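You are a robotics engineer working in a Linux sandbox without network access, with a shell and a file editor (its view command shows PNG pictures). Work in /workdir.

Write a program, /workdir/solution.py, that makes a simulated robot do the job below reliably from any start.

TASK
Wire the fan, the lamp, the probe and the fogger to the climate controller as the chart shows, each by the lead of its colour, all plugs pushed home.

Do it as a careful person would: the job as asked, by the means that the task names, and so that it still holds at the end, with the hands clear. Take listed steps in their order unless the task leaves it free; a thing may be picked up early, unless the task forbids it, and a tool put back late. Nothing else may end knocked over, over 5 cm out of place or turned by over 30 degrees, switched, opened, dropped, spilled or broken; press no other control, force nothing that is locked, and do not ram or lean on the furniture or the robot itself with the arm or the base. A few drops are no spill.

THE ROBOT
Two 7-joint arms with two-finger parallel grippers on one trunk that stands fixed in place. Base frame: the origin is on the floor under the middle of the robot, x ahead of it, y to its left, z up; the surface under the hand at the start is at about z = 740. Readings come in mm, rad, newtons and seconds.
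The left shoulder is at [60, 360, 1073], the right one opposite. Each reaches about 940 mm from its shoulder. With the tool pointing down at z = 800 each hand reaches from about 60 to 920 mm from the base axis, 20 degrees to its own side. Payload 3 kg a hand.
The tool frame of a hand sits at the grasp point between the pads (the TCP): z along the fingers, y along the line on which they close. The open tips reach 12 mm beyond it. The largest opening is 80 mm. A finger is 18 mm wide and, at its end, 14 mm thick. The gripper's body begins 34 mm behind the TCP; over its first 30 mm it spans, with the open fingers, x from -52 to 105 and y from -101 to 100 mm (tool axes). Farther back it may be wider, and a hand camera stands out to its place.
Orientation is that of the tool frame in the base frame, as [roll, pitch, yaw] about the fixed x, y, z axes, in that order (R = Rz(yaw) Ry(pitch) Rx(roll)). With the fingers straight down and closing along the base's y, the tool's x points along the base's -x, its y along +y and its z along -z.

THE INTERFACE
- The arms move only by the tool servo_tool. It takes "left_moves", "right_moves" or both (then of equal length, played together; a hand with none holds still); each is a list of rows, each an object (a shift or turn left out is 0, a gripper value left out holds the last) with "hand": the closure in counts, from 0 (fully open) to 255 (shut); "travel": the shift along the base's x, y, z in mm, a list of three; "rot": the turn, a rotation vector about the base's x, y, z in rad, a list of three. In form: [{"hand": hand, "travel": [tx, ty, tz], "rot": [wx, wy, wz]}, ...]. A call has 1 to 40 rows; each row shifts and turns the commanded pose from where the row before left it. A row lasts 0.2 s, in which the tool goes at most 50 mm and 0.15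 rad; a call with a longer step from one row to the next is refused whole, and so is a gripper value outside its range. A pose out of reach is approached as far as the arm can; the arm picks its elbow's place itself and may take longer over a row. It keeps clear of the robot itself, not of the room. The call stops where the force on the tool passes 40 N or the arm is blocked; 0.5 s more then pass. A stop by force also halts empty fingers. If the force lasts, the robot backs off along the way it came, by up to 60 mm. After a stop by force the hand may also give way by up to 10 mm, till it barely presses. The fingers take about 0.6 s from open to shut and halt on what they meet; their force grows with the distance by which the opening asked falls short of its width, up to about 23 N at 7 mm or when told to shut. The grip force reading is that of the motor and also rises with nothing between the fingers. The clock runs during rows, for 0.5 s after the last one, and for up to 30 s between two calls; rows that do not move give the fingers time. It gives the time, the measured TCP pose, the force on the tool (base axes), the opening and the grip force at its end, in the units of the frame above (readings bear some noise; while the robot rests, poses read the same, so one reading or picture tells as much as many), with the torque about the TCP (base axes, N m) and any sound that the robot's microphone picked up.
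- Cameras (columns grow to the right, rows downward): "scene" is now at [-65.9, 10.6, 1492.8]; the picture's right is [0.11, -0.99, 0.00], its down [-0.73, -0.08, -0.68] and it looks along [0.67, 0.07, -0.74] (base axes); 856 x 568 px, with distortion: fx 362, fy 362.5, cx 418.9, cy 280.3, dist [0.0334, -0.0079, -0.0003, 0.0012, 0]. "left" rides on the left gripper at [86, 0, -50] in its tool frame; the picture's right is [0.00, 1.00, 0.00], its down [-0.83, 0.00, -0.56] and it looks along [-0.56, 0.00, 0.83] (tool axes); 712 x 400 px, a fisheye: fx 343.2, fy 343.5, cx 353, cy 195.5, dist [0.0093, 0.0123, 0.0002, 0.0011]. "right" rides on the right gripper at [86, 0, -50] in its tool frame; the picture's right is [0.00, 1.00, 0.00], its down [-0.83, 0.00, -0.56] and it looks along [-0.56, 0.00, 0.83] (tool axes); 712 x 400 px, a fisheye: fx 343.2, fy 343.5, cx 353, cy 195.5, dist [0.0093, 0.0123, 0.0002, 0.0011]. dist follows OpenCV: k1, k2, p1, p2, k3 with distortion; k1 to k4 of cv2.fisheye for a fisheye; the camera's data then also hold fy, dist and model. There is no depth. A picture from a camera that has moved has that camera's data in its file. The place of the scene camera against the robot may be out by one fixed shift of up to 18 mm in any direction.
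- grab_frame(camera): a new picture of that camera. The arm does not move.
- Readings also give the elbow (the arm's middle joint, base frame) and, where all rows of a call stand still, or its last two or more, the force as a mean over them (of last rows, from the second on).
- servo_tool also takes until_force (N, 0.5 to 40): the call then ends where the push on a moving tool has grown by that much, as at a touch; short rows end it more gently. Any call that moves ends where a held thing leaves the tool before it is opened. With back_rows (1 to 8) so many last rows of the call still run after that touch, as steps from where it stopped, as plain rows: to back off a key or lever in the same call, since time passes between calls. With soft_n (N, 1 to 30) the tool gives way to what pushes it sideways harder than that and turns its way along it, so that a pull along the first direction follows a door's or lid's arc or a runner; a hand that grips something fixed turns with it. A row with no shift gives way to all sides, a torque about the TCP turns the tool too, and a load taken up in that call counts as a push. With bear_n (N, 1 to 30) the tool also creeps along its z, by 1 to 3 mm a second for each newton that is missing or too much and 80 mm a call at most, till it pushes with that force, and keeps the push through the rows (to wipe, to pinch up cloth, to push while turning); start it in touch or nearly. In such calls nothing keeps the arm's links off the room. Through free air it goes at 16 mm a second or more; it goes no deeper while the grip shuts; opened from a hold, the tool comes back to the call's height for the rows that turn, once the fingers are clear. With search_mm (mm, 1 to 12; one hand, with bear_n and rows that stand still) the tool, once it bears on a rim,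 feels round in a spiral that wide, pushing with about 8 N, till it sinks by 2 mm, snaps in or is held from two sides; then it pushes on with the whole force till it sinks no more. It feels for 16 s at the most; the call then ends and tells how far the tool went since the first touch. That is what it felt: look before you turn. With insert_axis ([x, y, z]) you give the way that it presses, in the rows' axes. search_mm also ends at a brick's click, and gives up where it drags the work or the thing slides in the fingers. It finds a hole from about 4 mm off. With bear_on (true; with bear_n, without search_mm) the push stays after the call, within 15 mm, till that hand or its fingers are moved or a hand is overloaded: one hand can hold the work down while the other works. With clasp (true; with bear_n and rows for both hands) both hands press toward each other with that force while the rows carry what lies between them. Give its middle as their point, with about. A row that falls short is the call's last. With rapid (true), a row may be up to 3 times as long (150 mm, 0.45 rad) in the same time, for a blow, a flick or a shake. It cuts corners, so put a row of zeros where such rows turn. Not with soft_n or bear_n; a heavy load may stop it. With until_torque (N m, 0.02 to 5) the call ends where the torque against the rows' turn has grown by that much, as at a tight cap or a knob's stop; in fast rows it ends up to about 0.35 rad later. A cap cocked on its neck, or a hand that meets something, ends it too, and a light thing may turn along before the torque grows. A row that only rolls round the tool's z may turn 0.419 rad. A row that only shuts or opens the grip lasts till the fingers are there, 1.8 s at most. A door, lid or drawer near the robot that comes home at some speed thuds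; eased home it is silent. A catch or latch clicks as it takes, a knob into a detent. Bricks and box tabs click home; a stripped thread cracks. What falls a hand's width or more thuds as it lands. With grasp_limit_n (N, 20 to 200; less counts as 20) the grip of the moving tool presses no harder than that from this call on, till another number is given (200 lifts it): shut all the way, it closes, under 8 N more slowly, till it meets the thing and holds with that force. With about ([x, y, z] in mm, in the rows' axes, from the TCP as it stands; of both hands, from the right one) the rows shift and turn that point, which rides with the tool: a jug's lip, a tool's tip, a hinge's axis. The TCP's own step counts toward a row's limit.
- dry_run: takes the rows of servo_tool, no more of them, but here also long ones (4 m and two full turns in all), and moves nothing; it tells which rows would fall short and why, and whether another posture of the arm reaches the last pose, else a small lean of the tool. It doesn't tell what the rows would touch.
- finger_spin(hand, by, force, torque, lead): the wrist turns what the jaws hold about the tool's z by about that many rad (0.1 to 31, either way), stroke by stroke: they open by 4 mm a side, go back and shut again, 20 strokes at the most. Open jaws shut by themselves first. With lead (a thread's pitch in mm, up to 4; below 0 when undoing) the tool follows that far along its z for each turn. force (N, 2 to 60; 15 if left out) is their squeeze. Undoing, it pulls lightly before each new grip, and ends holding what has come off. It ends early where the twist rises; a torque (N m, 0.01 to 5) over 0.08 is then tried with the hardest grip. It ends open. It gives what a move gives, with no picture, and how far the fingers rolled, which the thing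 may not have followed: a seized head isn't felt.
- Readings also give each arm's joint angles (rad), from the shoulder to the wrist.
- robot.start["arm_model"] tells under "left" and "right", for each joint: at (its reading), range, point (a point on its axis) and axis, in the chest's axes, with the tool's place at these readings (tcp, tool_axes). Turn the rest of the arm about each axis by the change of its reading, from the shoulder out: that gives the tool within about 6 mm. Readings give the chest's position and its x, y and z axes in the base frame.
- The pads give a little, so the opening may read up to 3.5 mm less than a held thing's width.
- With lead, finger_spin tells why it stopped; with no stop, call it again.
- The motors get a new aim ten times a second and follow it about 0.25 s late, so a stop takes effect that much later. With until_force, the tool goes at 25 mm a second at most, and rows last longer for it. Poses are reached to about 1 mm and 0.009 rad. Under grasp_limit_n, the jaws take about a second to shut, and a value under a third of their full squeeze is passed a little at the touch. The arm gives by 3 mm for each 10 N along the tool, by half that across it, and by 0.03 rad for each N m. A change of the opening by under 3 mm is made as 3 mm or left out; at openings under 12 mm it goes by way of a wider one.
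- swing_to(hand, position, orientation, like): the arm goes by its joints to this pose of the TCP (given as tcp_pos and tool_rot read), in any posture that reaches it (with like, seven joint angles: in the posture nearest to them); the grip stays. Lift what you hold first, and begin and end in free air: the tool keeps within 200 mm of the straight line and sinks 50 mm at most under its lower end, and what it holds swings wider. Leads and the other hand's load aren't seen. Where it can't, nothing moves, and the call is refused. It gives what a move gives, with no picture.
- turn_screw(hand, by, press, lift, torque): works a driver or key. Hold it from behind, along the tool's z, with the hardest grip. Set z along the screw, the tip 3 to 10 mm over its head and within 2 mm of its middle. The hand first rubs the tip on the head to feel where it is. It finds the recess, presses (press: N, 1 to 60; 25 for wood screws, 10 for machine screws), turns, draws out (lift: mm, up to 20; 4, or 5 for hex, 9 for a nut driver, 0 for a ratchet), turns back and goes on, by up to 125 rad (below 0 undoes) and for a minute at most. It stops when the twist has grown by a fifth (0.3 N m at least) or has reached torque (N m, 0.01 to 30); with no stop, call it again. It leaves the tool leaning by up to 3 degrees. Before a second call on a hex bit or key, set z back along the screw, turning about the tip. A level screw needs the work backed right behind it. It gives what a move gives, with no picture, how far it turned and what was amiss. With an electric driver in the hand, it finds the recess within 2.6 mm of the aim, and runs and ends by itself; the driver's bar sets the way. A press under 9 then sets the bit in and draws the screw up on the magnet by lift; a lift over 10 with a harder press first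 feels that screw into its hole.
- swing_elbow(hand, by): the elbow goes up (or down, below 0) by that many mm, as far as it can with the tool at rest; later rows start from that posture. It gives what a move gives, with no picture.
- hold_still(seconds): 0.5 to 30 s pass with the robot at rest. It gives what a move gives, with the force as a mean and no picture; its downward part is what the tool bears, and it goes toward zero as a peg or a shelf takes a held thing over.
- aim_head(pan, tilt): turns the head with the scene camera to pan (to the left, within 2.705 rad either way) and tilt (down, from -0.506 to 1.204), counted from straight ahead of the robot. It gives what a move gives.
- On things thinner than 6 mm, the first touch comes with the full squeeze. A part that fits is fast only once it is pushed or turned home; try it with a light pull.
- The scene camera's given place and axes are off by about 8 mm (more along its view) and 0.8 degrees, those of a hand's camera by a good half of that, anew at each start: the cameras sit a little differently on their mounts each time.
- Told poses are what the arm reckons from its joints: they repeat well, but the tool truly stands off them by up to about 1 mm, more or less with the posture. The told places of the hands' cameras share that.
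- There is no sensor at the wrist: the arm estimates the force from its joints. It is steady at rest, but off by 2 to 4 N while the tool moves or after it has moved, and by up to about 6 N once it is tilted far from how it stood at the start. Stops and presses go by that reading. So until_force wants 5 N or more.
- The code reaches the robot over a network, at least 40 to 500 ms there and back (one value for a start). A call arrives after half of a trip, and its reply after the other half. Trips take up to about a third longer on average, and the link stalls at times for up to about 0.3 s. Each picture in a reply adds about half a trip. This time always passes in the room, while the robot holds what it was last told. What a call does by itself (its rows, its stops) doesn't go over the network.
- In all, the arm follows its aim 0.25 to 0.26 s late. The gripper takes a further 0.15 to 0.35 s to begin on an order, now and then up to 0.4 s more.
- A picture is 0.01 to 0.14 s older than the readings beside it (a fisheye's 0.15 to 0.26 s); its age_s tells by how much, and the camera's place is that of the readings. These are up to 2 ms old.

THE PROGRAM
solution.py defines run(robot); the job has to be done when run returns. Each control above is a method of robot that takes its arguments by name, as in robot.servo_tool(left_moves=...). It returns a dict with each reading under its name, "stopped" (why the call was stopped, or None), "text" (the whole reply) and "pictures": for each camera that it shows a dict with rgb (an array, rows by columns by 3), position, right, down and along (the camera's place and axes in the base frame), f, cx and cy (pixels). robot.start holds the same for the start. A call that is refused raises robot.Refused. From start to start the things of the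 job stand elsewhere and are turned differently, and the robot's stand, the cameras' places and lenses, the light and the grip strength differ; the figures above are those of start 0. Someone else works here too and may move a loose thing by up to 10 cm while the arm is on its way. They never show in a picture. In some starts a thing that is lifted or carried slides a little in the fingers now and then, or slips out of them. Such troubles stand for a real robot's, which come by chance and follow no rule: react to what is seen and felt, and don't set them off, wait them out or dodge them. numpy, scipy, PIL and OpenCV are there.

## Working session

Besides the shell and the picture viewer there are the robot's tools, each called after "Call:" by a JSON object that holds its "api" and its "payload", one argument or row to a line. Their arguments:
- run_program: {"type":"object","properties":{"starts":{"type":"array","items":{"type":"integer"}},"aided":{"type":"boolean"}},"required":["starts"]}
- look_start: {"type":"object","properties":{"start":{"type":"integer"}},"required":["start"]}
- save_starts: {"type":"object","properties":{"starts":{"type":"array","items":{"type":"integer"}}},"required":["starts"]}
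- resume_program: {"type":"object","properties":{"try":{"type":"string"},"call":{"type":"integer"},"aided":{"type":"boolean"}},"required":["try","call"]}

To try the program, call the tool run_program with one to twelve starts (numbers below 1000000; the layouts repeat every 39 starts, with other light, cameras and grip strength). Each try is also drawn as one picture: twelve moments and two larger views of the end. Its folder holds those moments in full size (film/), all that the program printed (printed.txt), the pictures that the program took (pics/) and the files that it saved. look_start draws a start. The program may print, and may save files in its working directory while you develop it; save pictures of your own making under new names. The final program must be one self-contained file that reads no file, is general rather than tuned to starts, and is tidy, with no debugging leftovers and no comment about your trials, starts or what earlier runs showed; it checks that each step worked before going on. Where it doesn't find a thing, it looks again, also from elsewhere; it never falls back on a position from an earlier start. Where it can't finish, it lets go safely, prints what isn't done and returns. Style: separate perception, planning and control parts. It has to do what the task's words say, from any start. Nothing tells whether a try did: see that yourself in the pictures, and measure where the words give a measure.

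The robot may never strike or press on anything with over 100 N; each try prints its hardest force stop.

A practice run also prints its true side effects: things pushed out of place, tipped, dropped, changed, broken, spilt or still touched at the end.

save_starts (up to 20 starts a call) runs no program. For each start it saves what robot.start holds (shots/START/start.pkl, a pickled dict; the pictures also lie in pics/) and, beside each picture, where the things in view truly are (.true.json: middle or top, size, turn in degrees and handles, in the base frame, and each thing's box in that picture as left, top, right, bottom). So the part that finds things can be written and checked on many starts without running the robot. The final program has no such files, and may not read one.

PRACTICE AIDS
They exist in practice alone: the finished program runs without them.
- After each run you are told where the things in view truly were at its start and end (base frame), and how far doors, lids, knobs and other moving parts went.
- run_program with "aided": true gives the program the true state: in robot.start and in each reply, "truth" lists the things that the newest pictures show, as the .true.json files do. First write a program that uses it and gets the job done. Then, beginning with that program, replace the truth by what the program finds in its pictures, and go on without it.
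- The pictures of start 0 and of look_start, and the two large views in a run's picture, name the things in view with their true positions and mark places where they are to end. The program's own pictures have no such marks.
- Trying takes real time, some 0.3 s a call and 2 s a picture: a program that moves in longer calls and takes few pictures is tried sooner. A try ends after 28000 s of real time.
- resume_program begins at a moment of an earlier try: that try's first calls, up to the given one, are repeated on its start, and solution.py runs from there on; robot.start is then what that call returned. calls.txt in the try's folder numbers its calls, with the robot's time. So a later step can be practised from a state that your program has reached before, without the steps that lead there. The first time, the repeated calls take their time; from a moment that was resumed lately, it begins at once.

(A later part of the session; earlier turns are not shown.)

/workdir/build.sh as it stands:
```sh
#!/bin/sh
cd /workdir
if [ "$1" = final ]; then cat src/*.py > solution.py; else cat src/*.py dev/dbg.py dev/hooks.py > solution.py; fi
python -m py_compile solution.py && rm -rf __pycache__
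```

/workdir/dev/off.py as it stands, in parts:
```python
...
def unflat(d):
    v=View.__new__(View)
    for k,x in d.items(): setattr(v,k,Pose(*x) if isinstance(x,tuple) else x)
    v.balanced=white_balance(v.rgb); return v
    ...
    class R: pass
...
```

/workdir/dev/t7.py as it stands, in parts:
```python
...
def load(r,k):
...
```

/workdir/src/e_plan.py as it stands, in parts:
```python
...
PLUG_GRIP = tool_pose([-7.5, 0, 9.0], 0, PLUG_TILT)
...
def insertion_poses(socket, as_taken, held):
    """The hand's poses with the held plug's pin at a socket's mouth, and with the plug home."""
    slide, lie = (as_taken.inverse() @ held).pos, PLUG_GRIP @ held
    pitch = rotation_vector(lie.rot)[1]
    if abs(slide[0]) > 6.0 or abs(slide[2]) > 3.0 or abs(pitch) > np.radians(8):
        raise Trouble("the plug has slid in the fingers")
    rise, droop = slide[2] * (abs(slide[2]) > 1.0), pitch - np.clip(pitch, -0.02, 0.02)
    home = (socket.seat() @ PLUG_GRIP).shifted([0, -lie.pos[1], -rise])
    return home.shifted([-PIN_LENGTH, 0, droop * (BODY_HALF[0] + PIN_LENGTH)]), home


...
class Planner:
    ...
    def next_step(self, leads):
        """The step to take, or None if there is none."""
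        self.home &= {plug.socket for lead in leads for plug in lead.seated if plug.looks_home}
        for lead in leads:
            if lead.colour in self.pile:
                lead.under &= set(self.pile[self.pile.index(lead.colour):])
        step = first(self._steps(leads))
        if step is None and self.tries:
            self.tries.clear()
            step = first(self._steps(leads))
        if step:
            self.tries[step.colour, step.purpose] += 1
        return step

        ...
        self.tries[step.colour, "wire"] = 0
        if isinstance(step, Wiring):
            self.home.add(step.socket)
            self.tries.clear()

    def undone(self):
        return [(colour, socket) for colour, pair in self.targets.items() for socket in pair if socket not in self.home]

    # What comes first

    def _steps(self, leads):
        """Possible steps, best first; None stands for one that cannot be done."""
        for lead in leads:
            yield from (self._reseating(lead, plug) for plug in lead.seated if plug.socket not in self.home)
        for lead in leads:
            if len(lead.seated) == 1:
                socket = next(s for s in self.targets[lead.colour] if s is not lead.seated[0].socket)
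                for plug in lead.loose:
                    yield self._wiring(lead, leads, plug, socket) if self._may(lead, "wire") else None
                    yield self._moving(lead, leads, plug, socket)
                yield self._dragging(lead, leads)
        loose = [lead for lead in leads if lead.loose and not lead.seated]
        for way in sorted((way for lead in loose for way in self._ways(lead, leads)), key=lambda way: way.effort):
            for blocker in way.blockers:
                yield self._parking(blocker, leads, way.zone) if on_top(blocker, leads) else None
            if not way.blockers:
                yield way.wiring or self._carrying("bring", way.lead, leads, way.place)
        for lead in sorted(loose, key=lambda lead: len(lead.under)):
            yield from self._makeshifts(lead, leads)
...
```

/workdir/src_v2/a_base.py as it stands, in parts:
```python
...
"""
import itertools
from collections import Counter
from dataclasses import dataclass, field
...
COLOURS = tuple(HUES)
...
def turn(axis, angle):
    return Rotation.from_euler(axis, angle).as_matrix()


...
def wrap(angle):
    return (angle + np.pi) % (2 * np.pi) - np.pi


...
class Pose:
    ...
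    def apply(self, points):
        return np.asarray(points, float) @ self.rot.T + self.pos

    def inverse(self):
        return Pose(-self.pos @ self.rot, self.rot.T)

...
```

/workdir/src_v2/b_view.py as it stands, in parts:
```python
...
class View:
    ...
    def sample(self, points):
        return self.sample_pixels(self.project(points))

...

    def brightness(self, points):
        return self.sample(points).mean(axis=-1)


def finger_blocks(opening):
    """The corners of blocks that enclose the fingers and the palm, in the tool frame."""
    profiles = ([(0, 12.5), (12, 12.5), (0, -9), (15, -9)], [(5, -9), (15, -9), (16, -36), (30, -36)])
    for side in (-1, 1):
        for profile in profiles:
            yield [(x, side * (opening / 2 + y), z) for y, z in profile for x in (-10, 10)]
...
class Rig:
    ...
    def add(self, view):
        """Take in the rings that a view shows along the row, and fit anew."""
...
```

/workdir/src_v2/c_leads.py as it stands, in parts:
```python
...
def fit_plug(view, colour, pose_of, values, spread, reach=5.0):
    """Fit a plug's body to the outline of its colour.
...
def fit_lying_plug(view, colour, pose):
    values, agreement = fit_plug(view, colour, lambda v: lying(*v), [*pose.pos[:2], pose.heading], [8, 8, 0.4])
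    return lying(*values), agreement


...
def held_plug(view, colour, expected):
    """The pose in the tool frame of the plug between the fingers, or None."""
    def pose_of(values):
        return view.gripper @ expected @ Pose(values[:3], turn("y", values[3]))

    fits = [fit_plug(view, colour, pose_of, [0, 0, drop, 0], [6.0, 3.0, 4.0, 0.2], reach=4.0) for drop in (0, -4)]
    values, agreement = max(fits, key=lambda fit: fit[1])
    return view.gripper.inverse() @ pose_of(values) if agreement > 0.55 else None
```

View /workdir/view/a.png

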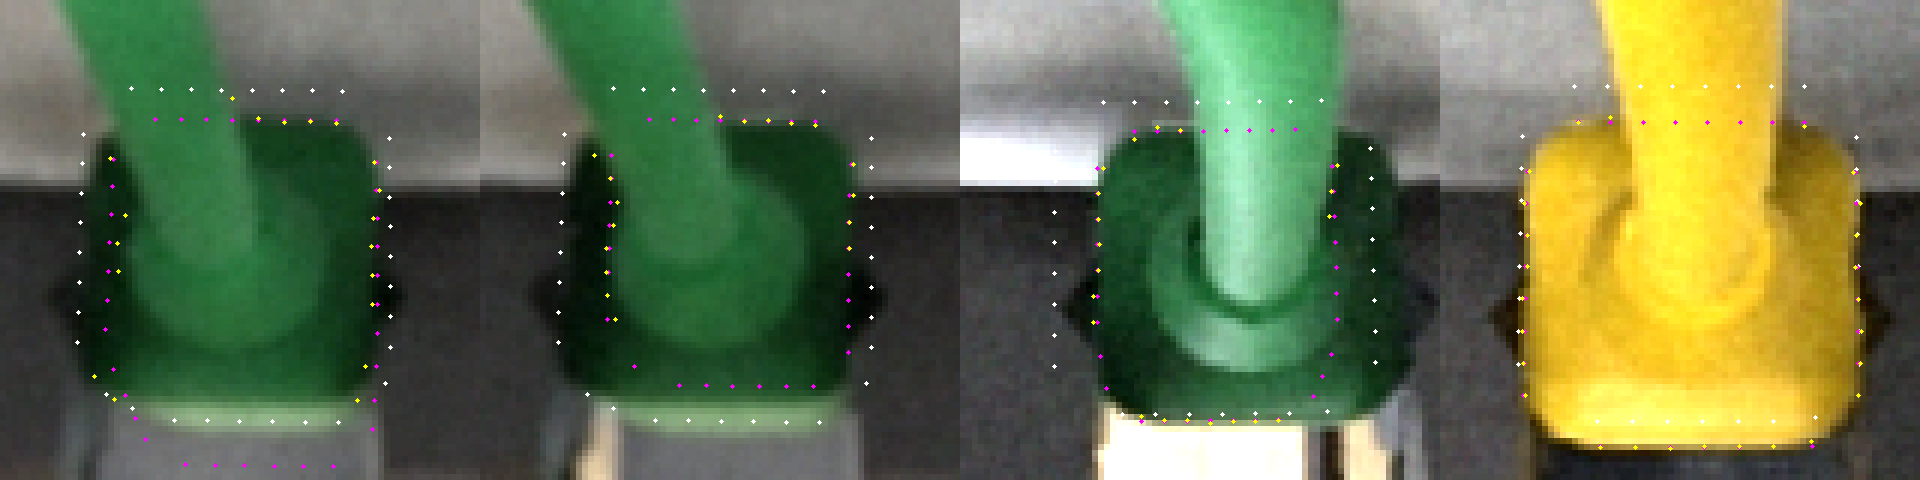

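```bash
cd /workdir && nproc && cat > dev/t13.py <<'E'
exec(open('/workdir/dev/off.py').read())
import copy
from multiprocessing import Pool
exp=PLUG_GRIP.inverse()
def variant(v,colour,g,blur,sx):
    v=copy.copy(v)
    b=cv2.GaussianBlur(v.balanced,(0,0),blur) if blur else v.balanced
    v.balanced=(255*(b/255)**g).astype(np.float32)
    def pose_of(values): return v.gripper @ exp @ Pose(values[:3], turn("y", values[3]))
    fits = [fit_plug(v, colour, pose_of, [0, 0, drop, 0], [sx, 3.0, 4.0, 0.2], reach=4.0) for drop in (0, -4)]
    val,ag=max(fits,key=lambda f:f[1]); return [*val[:3],np.degrees(val[3]),ag]
VAR=eval(sys.argv[1])
def one(f):
    d=pickle.load(open(f,'rb')); v=unflat(d['view']); B=Pose(*d['bench']); q=B@v.gripper@exp
    t=min([t for t in d['truth'] if t['name']==d['colour']+' plug'],key=lambda t:np.linalg.norm(t['centre']-q.pos))
    e=(t['centre']-q.apply([2 if d['colour']=='green' else 0,0,0]))@q.rot
    return f,v.hand,d['colour'],v.gripper.pos[2]<25,e,t['tilt']-90,np.array([variant(v,d['colour'],*p) for p in VAR])
fs=sorted(glob.glob('/workdir/runs/02[02]_start*/held*.pkl'))
with Pool(os.cpu_count()) as p: R=p.map(one,fs)
pickle.dump(R,open('/tmp/R.pkl','wb'))
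for i,p in enumerate(VAR):
    A=np.array([r[6][i] for r in R]); key=np.array([r[0].split('/')[3]+r[1] for r in R]); E=np.array([r[4] for r in R]); tilt=np.array([r[5] for r in R])
    green=np.array([r[2]=='green' for r in R])
    dy=A[:,1].copy(); dz=A[:,2]-E[:,2]; dx=A[:,0]-E[:,0]
    for k in set(key): m=key==k; dy[m]-=np.median(dy[m]); dz[m]-=np.median(dz[m])
    pe=np.abs(A[:,3])-np.abs(tilt)
    print(p,'n',len(A),'low agree',(A[:,4]<.55).sum(),'min',A[:,4].min().round(2),'p5',np.percentile(A[:,4],5).round(2),'| dx green',dx[green].mean().round(1),dx[green].std().round(1),'other',dx[~green].mean().round(1),dx[~green].std().round(1),'max',np.abs(dx).max().round(1),'| dy',dy.std().round(2),np.abs(dy).max().round(1),'| dz',dz.std().round(2),np.abs(dz).max().round(1),'| pitch',pe.std().round(2),np.abs(pe).max().round(1))
E
time OMP_NUM_THREADS=1 python dev/t13.py "[(1,0,6),(.7,0,6),(.5,0,6),(.5,.7,6),(.5,.7,2),(.35,.7,6),(1,0,1)]"
```

```text
2
(1, 0, 6) n 397 low agree 2 min 0.38 p5 0.72 | dx green 4.5 3.4 other 3.0 1.4 max 28.9 | dy 0.18 1.0 | dz 0.37 3.1 | pitch 1.16 13.2
(0.7, 0, 6) n 397 low agree 0 min 0.6 p5 0.69 | dx green 3.4 1.5 other 2.2 1.5 max 7.2 | dy 0.19 1.1 | dz 0.4 1.8 | pitch 1.59 12.5
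(0.5, 0, 6) n 397 low agree 10 min 0.47 p5 0.58 | dx green 3.5 1.5 other 2.2 1.5 max 7.1 | dy 0.19 1.1 | dz 0.69 3.5 | pitch 2.66 18.1
(0.5, 0.7, 6) n 397 low agree 5 min 0.48 p5 0.58 | dx green 3.2 1.5 other 2.0 1.5 max 7.0 | dy 0.19 1.1 | dz 0.71 2.9 | pitch 2.91 17.7
(0.5, 0.7, 2) n 397 low agree 11 min 0.47 p5 0.58 | dx green 2.9 1.5 other 1.8 1.4 max 6.8 | dy 0.19 1.1 | dz 0.81 4.5 | pitch 3.2 21.5
(0.35, 0.7, 6) n 397 low agree 114 min 0.0 p5 0.42 | dx green 3.5 1.5 other 2.3 1.5 max 7.8 | dy 0.21 1.1 | dz 0.98 4.7 | pitch 3.34 25.0
(1, 0, 1) n 397 low agree 4 min 0.36 p5 0.71 | dx green 3.5 2.3 other 2.4 1.3 max 19.6 | dy 0.19 1.0 | dz 0.34 2.3 | pitch 0.96 9.7
real	1m12.223s
user	2m16.721s
sys	0m3.392s
```

```bash
cd /workdir && sed -i 's/def variant(v,colour,g,blur,sx):/def variant(v,colour,g,blur,sx,sp=0.2):/; s/\[sx, 3.0, 4.0, 0.2\]/[sx, 3.0, 4.0, sp]/' dev/t13.py && OMP_NUM_THREADS=1 python dev/t13.py "[(1,0,2,.1),(.7,0,2,.1),(.8,0,2,.1),(.8,0,2,.05),(1,0,2,.05),(.7,0,2,.05)]" && python - <<'E'
import pickle,numpy as np
np.set_printoptions(precision=1,suppress=True,linewidth=200)
R=pickle.load(open('/tmp/R.pkl','rb'))
for pair in ((0,1),(4,5),(2,2),(3,3)):
    A=np.array([max((r[6][i] for i in pair),key=lambda a:a[4]) for r in R]); key=np.array([r[0].split('/')[3]+r[1] for r in R]); E=np.array([r[4] for r in R]); tilt=np.array([r[5] for r in R])
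    dy=A[:,1].copy(); dz=A[:,2]-E[:,2]; dx=A[:,0]-E[:,0]
    for k in set(key): m=key==k; dy[m]-=np.median(dy[m]); dz[m]-=np.median(dz[m])
    pe=np.abs(A[:,3])-np.abs(tilt)
    print(pair,A[:,4].min().round(2),'dx',dx.mean().round(1),dx.std().round(1),np.abs(dx).max().round(1),'dy',dy.std().round(2),np.abs(dy).max().round(1),'dz',dz.std().round(2),np.abs(dz).max().round(1),'pitch',pe.std().round(2),np.abs(pe).max().round(1))
    big=np.abs(tilt)>=3; print('  big tilt',np.c_[tilt[big],A[big,3]].tolist() if big.sum()<3 else np.round(np.c_[tilt[big],A[big,3]],1).tolist())
    print('  false',[(r[0][14:],r[2],round(a[3],1),t) for r,a,t,p in zip(R,A,tilt,pe) if abs(p)>3])
E
```

```text
(1, 0, 2, 0.1) n 397 low agree 2 min 0.42 p5 0.72 | dx green 4.0 2.4 other 2.7 1.3 max 21.9 | dy 0.19 1.0 | dz 0.35 3.0 | pitch 0.89 8.8
(0.7, 0, 2, 0.1) n 397 low agree 0 min 0.61 p5 0.69 | dx green 3.1 1.5 other 2.0 1.4 max 6.8 | dy 0.19 1.1 | dz 0.39 2.4 | pitch 1.44 11.0
(0.8, 0, 2, 0.1) n 397 low agree 1 min 0.52 p5 0.72 | dx green 3.3 1.6 other 2.2 1.3 max 7.8 | dy 0.19 1.0 | dz 0.34 1.1 | pitch 1.17 8.2
(0.8, 0, 2, 0.05) n 397 low agree 1 min 0.52 p5 0.72 | dx green 3.4 1.5 other 2.2 1.3 max 6.9 | dy 0.19 1.0 | dz 0.33 1.0 | pitch 1.05 6.8
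(1, 0, 2, 0.05) n 397 low agree 3 min 0.48 p5 0.72 | dx green 4.0 2.4 other 2.8 1.3 max 21.4 | dy 0.19 1.0 | dz 0.34 2.9 | pitch 0.71 4.0
(0.7, 0, 2, 0.05) n 397 low agree 0 min 0.59 p5 0.69 | dx green 3.2 1.5 other 2.0 1.3 max 6.8 | dy 0.19 1.1 | dz 0.35 1.0 | pitch 1.19 6.4
(0, 1) 0.61 dx 2.9 1.4 6.9 dy 0.19 1.0 dz 0.33 1.7 pitch 1.05 9.9
  big tilt [[4.0, -3.9], [5.0, -5.2], [4.0, -4.7], [3.0, -2.8], [-3.0, 3.3], [3.0, -3.1], [3.0, -3.5], [4.0, -4.4], [3.0, -2.9], [4.0, -4.1]]
  false [('020_start1/held11.pkl', 'green', np.float64(3.4), np.int64(0)), ('020_start11/held15.pkl', 'green', np.float64(3.3), np.int64(0)), ('020_start2/held09.pkl', 'green', np.float64(3.6), np.int64(0)), ('020_start3/held13.pkl', 'green', np.float64(3.7), np.int64(0)), ('020_start3/held14.pkl', 'green', np.float64(4.1), np.int64(0)), ('020_start3/held15.pkl', 'green', np.float64(3.9), np.int64(0)), ('020_start5/held07.pkl', 'green', np.float64(5.1), np.int64(0)), ('020_start5/held10.pkl', 'red', np.float64(5.2), np.int64(-2)), ('020_start6/held16.pkl', 'green', np.float64(3.1), np.int64(0)), ('022_start13/held15.pkl', 'green', np.float64(4.0), np.int64(0)), ('022_start17/held02.pkl', 'red', np.float64(3.2), np.int64(0)), ('022_start17/held09.pkl', 'green', np.float64(3.0), np.int64(0)), ('022_start17/held10.pkl', 'green', np.float64(3.1), np.int64(0)), ('022_start17/held11.pkl', 'green', np.float64(3.3), np.int64(0)), ('022_start18/held05.pkl', 'green', np.float64(-9.9), np.int64(0))]
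(4, 5) 0.61 dx 2.9 1.4 7.0 dy 0.19 1.0 dz 0.32 1.0 pitch 0.91 5.1
  big tilt [[4.0, -3.8], [5.0, -5.0], [4.0, -4.6], [3.0, -2.7], [-3.0, 3.2], [3.0, -3.0], [3.0, -3.4], [4.0, -4.3], [3.0, -2.8], [4.0, -4.1]]
  false [('020_start1/held11.pkl', 'green', np.float64(3.4), np.int64(0)), ('020_start11/held15.pkl', 'green', np.float64(3.2), np.int64(0)), ('020_start2/held09.pkl', 'green', np.float64(3.6), np.int64(0)), ('020_start3/held13.pkl', 'green', np.float64(3.6), np.int64(0)), ('020_start3/held14.pkl', 'green', np.float64(4.1), np.int64(0)), ('020_start3/held15.pkl', 'green', np.float64(4.0), np.int64(0)), ('020_start5/held07.pkl', 'green', np.float64(5.1), np.int64(0)), ('020_start5/held10.pkl', 'red', np.float64(5.1), np.int64(-2)), ('022_start13/held15.pkl', 'green', np.float64(3.8), np.int64(0)), ('022_start17/held02.pkl', 'red', np.float64(3.1), np.int64(0)), ('022_start17/held10.pkl', 'green', np.float64(3.2), np.int64(0)), ('022_start17/held11.pkl', 'green', np.float64(3.1), np.int64(0))]
(2, 2) 0.52 dx 2.5 1.5 7.8 dy 0.19 1.0 dz 0.34 1.1 pitch 1.17 8.2
  big tilt [[4.0, -3.5], [5.0, -4.8], [4.0, -4.3], [3.0, -2.6], [-3.0, 3.5], [3.0, -3.1], [3.0, -3.3], [4.0, -4.0], [3.0, -2.7], [4.0, -4.4]]
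  false [('020_start1/held11.pkl', 'green', np.float64(3.5), np.int64(0)), ('020_start14/held02.pkl', 'red', np.float64(5.3), np.int64(0)), ('020_start2/held02.pkl', 'red', np.float64(3.8), np.int64(0)), ('020_start2/held10.pkl', 'green', np.float64(3.4), np.int64(0)), ('020_start3/held03.pkl', 'red', np.float64(4.8), np.int64(0)), ('020_start3/held04.pkl', 'red', np.float64(3.6), np.int64(0)), ('020_start3/held14.pkl', 'green', np.float64(3.7), np.int64(0)), ('020_start3/held15.pkl', 'green', np.float64(3.2), np.int64(0)), ('020_start5/held07.pkl', 'green', np.float64(5.1), np.int64(0)), ('020_start5/held08.pkl', 'green', np.float64(4.1), np.int64(0)), ('020_start6/held06.pkl', 'blue', np.float64(4.4), np.int64(-1)), ('022_start0/held01.pkl', 'red', np.float64(3.1), np.int64(0)), ('022_start0/held02.pkl', 'red', np.float64(3.1), np.int64(0)), ('022_start0/held09.pkl', 'green', np.float64(8.2), np.int64(0)), ('022_start13/held13.pkl', 'green', np.float64(3.3), np.int64(0)), ('022_start13/held14.pkl', 'green', np.float64(-3.9), np.int64(0)), ('022_start13/held15.pkl', 'green', np.float64(3.6), np.int64(0)), ('022_start13/held16.pkl', 'green', np.float64(3.6), np.int64(0)), ('022_start18/held05.pkl', 'green', np.float64(-6.9), np.int64(0))]
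(3, 3) 0.52 dx 2.5 1.5 6.9 dy 0.19 1.0 dz 0.33 1.0 pitch 1.05 6.8
  big tilt [[4.0, -3.4], [5.0, -4.6], [4.0, -4.2], [3.0, -2.6], [-3.0, 3.5], [3.0, -3.0], [3.0, -3.4], [4.0, -3.9], [3.0, -2.5], [4.0, -4.3]]
  false [('020_start1/held11.pkl', 'green', np.float64(3.4), np.int64(0)), ('020_start14/held02.pkl', 'red', np.float64(3.5), np.int64(0)), ('020_start2/held02.pkl', 'red', np.float64(3.6), np.int64(0)), ('020_start3/held03.pkl', 'red', np.float64(3.2), np.int64(0)), ('020_start3/held13.pkl', 'green', np.float64(4.1), np.int64(0)), ('020_start3/held14.pkl', 'green', np.float64(3.6), np.int64(0)), ('020_start3/held15.pkl', 'green', np.float64(3.2), np.int64(0)), ('020_start5/held07.pkl', 'green', np.float64(4.8), np.int64(0)), ('020_start5/held08.pkl', 'green', np.float64(4.0), np.int64(0)), ('022_start0/held02.pkl', 'red', np.float64(3.1), np.int64(0)), ('022_start0/held09.pkl', 'green', np.float64(6.8), np.int64(0)), ('022_start13/held15.pkl', 'green', np.float64(3.5), np.int64(0)), ('022_start13/held16.pkl', 'green', np.float64(3.6), np.int64(0))]
```

```bash
cd /workdir && cat > dev/t14.py <<'E'
exec(open('/workdir/dev/off.py').read())
import copy
from multiprocessing import Pool
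G=(1,.85,.7)
def one(f):
    d=pickle.load(open(f,'rb')); v=unflat(d['view']); B=Pose(*d['bench']); out=[]
    for g in G:
        w=copy.copy(v); w.balanced=(255*(v.balanced/255)**g).astype(np.float32)
        pose,ag=fit_lying_plug(w,d['colour'],Pose(*d['pose']))
        pose,ag=max([(pose,ag),fit_lying_plug(w,d['colour'],pose)],key=lambda x:x[1])
        q=B@pose; t=min([t for t in d['truth'] if t['name']==d['colour']+' plug'],key=lambda t:np.linalg.norm(t['centre']-q.pos))
        e=(q.apply([2 if d['colour']=='green' else 0,0,0])-t['centre'])@q.rot
        out.append([e[0],e[1],np.degrees(wrap(q.heading-np.radians(t['yaw']+90))),ag])
    return f,d['colour'],np.array(out)
fs=sorted(glob.glob('/workdir/runs/02[02]_start*/near*.pkl'))
with Pool(2) as p: R=p.map(one,fs)
for c in COLOURS:
    A=np.array([r[2] for r in R if r[1]==c]); best=A[np.arange(len(A)),A[:,[0,2],3].argmax(1)*2]
    for n,a in [*zip(G,A.transpose(1,0,2)),('best',best)]:
        print(c,n,len(a),'mean',a[:,:3].mean(0),'sd',a[:,:3].std(0),'max',np.abs(a[:,:3]).max(0),'agree',a[:,3].min().round(2),np.percentile(a[:,3],10).round(2),np.median(a[:,3]).round(2))
E
OMP_NUM_THREADS=1 python dev/t14.py
```

```text
red 1 48 mean [-0.2 -0.   0.5] sd [0.9 0.6 0.9] max [2.5 1.6 2.5] agree 0.74 0.76 0.8
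red 0.85 48 mean [-0.3 -0.   0.6] sd [0.9 0.6 1. ] max [2.7 1.6 2.7] agree 0.72 0.76 0.8
red 0.7 48 mean [-0.4 -0.   0.6] sd [0.9 0.6 1.1] max [2.7 1.6 3.1] agree 0.67 0.72 0.8
red best 48 mean [-0.2 -0.   0.5] sd [0.9 0.6 0.9] max [2.5 1.6 2.5] agree 0.74 0.76 0.8
yellow 1 49 mean [-0.3  0.5 -7.8] sd [ 1.3  0.6 35.5] max [  3.7   1.8 180. ] agree 0.74 0.8 0.83
yellow 0.85 49 mean [-0.4  0.5 -7.9] sd [ 1.3  0.6 35.5] max [  3.8   1.8 179.9] agree 0.7 0.8 0.8
yellow 0.7 49 mean [-0.4  0.5 -0.6] sd [ 1.3  0.6 36.3] max [  3.8   1.8 179.8] agree 0.61 0.76 0.8
yellow best 49 mean [-0.3  0.5 -7.9] sd [ 1.3  0.6 35.5] max [  3.7   1.8 180. ] agree 0.74 0.8 0.83
green 1 56 mean [-0.8  0.  -0.9] sd [1.  0.6 1.8] max [3.3 1.6 4.9] agree 0.57 0.61 0.78
green 0.85 56 mean [-0.9  0.  -1. ] sd [1.  0.6 1.9] max [3.4 1.6 5.4] agree 0.52 0.59 0.76
green 0.7 56 mean [-1.   0.  -1.1] sd [1.  0.6 2.2] max [3.3 1.6 6. ] agree 0.52 0.55 0.74
green best 56 mean [-0.8  0.  -0.9] sd [1.  0.6 1.8] max [3.3 1.6 4.9] agree 0.57 0.61 0.78
blue 1 48 mean [-0.2  0.3 -1.1] sd [1.3 0.6 1.3] max [3.1 1.5 3.3] agree 0.63 0.69 0.8
blue 0.85 48 mean [-0.3  0.3 -1.2] sd [1.3 0.6 1.4] max [3.1 1.5 3.7] agree 0.54 0.63 0.78
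blue 0.7 48 mean [-0.4  0.3 -1.3] sd [1.3 0.6 1.6] max [2.9 1.5 4.1] agree 0.52 0.58 0.78
blue best 48 mean [-0.2  0.3 -1.1] sd [1.3 0.6 1.3] max [3.1 1.5 3.3] agree 0.63 0.69 0.8
```

```bash
cd /workdir && grep -h "^## near" runs/02[02]_start*/log.txt | awk '{print}' | grep -E "1[78][0-9]\.[0-9 ]*\]$"; grep -lE "^## near.*1[78][0-9]\.[0-9 ]*\]$" runs/02[02]_start*/log.txt; python - <<'E'
def sub(f,a,b):
    s=open(f).read(); assert s.count(a)==1,(f,a,s.count(a)); open(f,'w').write(s.replace(a,b))
sub('src/b_view.py','''    def brightness(self, points):
        return self.sample(points).mean(axis=-1)
''','''    def brightness(self, points):
        return self.sample(points).mean(axis=-1)

    def lightened(self):
        """The same view with its shadows lifted."""
        view = copy.copy(self)
        view.balanced = 255 * (self.balanced / 255) ** 0.7
        return view
''')
sub('src/a_base.py','import itertools\n','import copy\nimport itertools\n')
sub('src/c_leads.py','''    fits = [fit_plug(view, colour, pose_of, [0, 0, drop, 0], [6.0, 3.0, 4.0, 0.2], reach=4.0) for drop in (0, -4)]
''','''    fits = [fit_plug(version, colour, pose_of, [0, 0, drop, 0], [2.0, 3.0, 4.0, 0.05], reach=4.0)
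            for version in (view, view.lightened()) for drop in (0, -4)]
''')
sub('src/e_plan.py','pitch - np.clip(pitch, -0.02, 0.02)','pitch - np.clip(pitch, -0.03, 0.03)')
E
python dev/maps.py 022_start18:1,3,4,5,6,7,8,9,10
```

```text
## near yellow (array([-0.6,  0.3,  0. ]), -2.6, 0.8) err [  -1.    -0.4    0.  -180. ]
## near yellow (array([-1.1,  0.5,  0. ]), -0.3, 0.8) err [  -1.1    0.1    0.  -179.6]
runs/020_start1/log.txt
```

View /workdir/view/a.png

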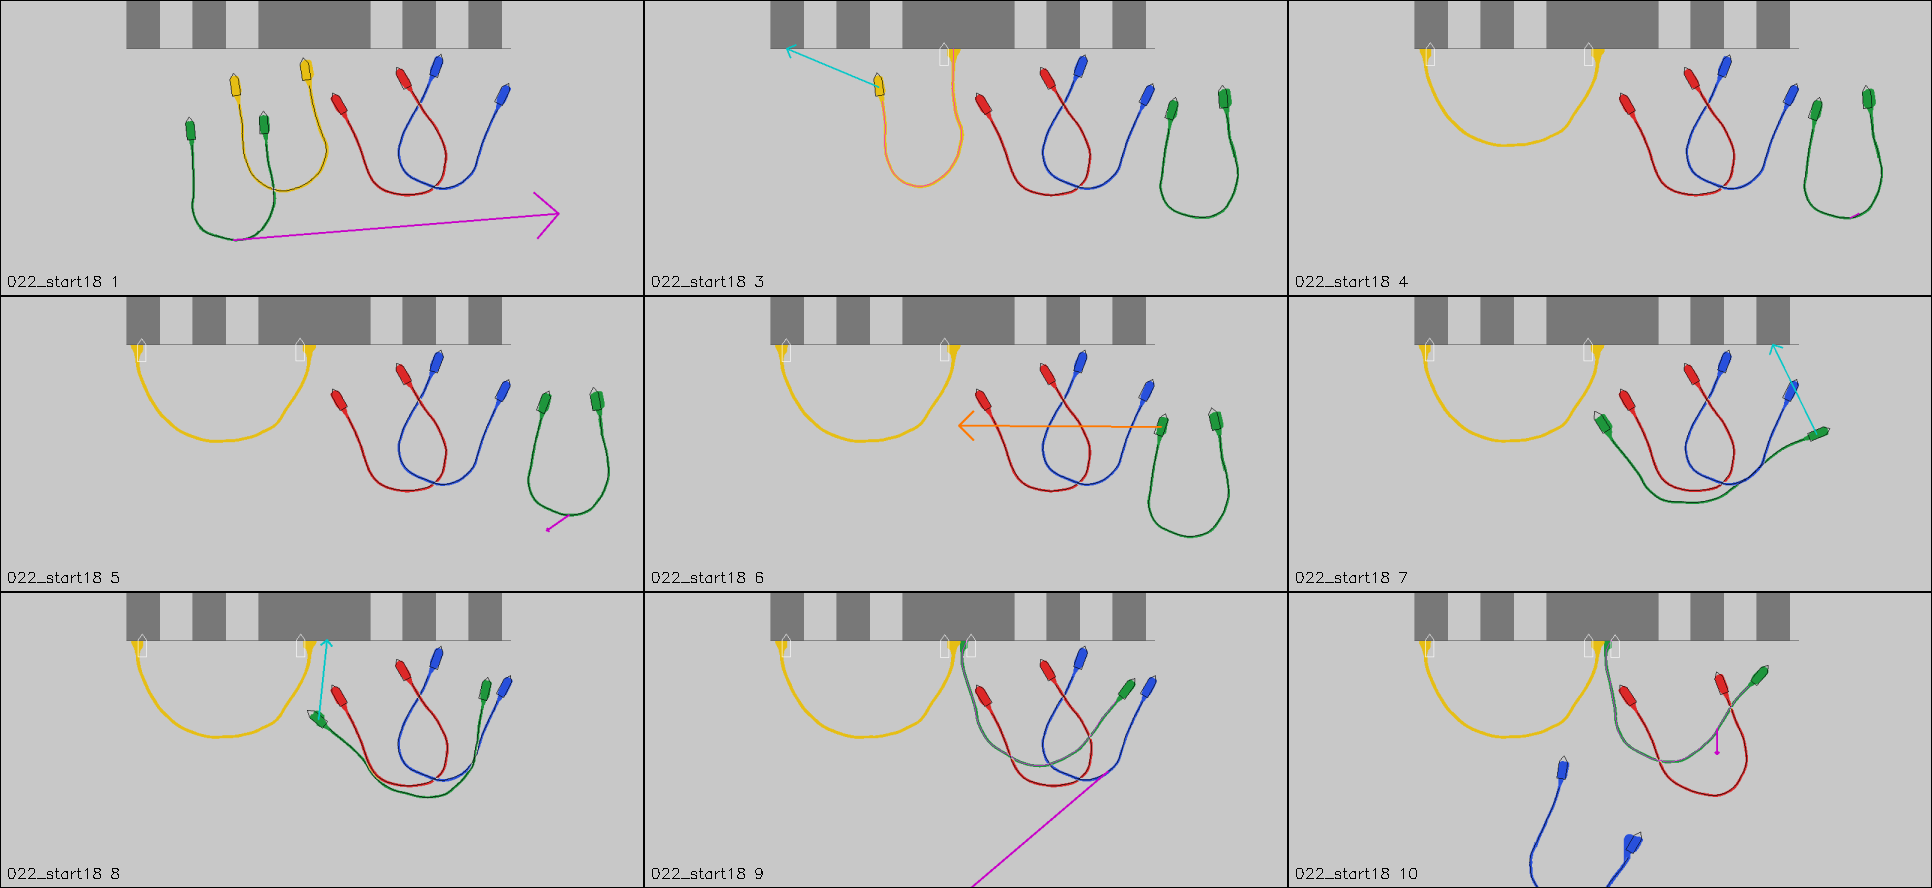

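```bash
cd /workdir && python - <<'E'
def sub(f,a,b):
    s=open(f).read(); assert s.count(a)==1,(f,a,s.count(a)); open(f,'w').write(s.replace(a,b))
f='src/e_plan.py'
sub(f,'''        for lead in leads:
            if lead.colour in self.pile:
                lead.under &= set(self.pile[self.pile.index(lead.colour):])
        step = first''','''        self._stack(leads)
        step = first''')
sub(f,'''    # What comes first
''','''    # What comes first

    def _stack(self, leads):
        """Settle which lead lies on which: the one moved last is on top, and interwoven ones take turns."""
        for lead in leads:
            if lead.colour in self.pile:
                lead.under &= set(self.pile[self.pile.index(lead.colour):])
        above = set()
        for _ in leads:
            lead = min((lead for lead in leads if lead.colour not in above), key=lambda lead: len(lead.under - above))
            lead.under &= above
            above.add(lead.colour)
''')
E
N=2 python dev/t7.py 022_start18:1 022_start18:4; ./build.sh
```

```text
022_start18:1 ('park', 'right', 'green', array([-319. ,  141.5]), array([-276., -400.])) 0.7
022_start18:1 ('park', 'right', 'green', array([-319. ,  141.5]), array([-276., -400.])) 0.4
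022_start18:4 ('park', 'right', 'red', array([-243.2, -136. ]), array([-351.,  -40.])) 0.9
022_start18:4 ('park', 'right', 'red', array([-243.2, -136. ]), array([-351.,  -40.])) 0.5
```

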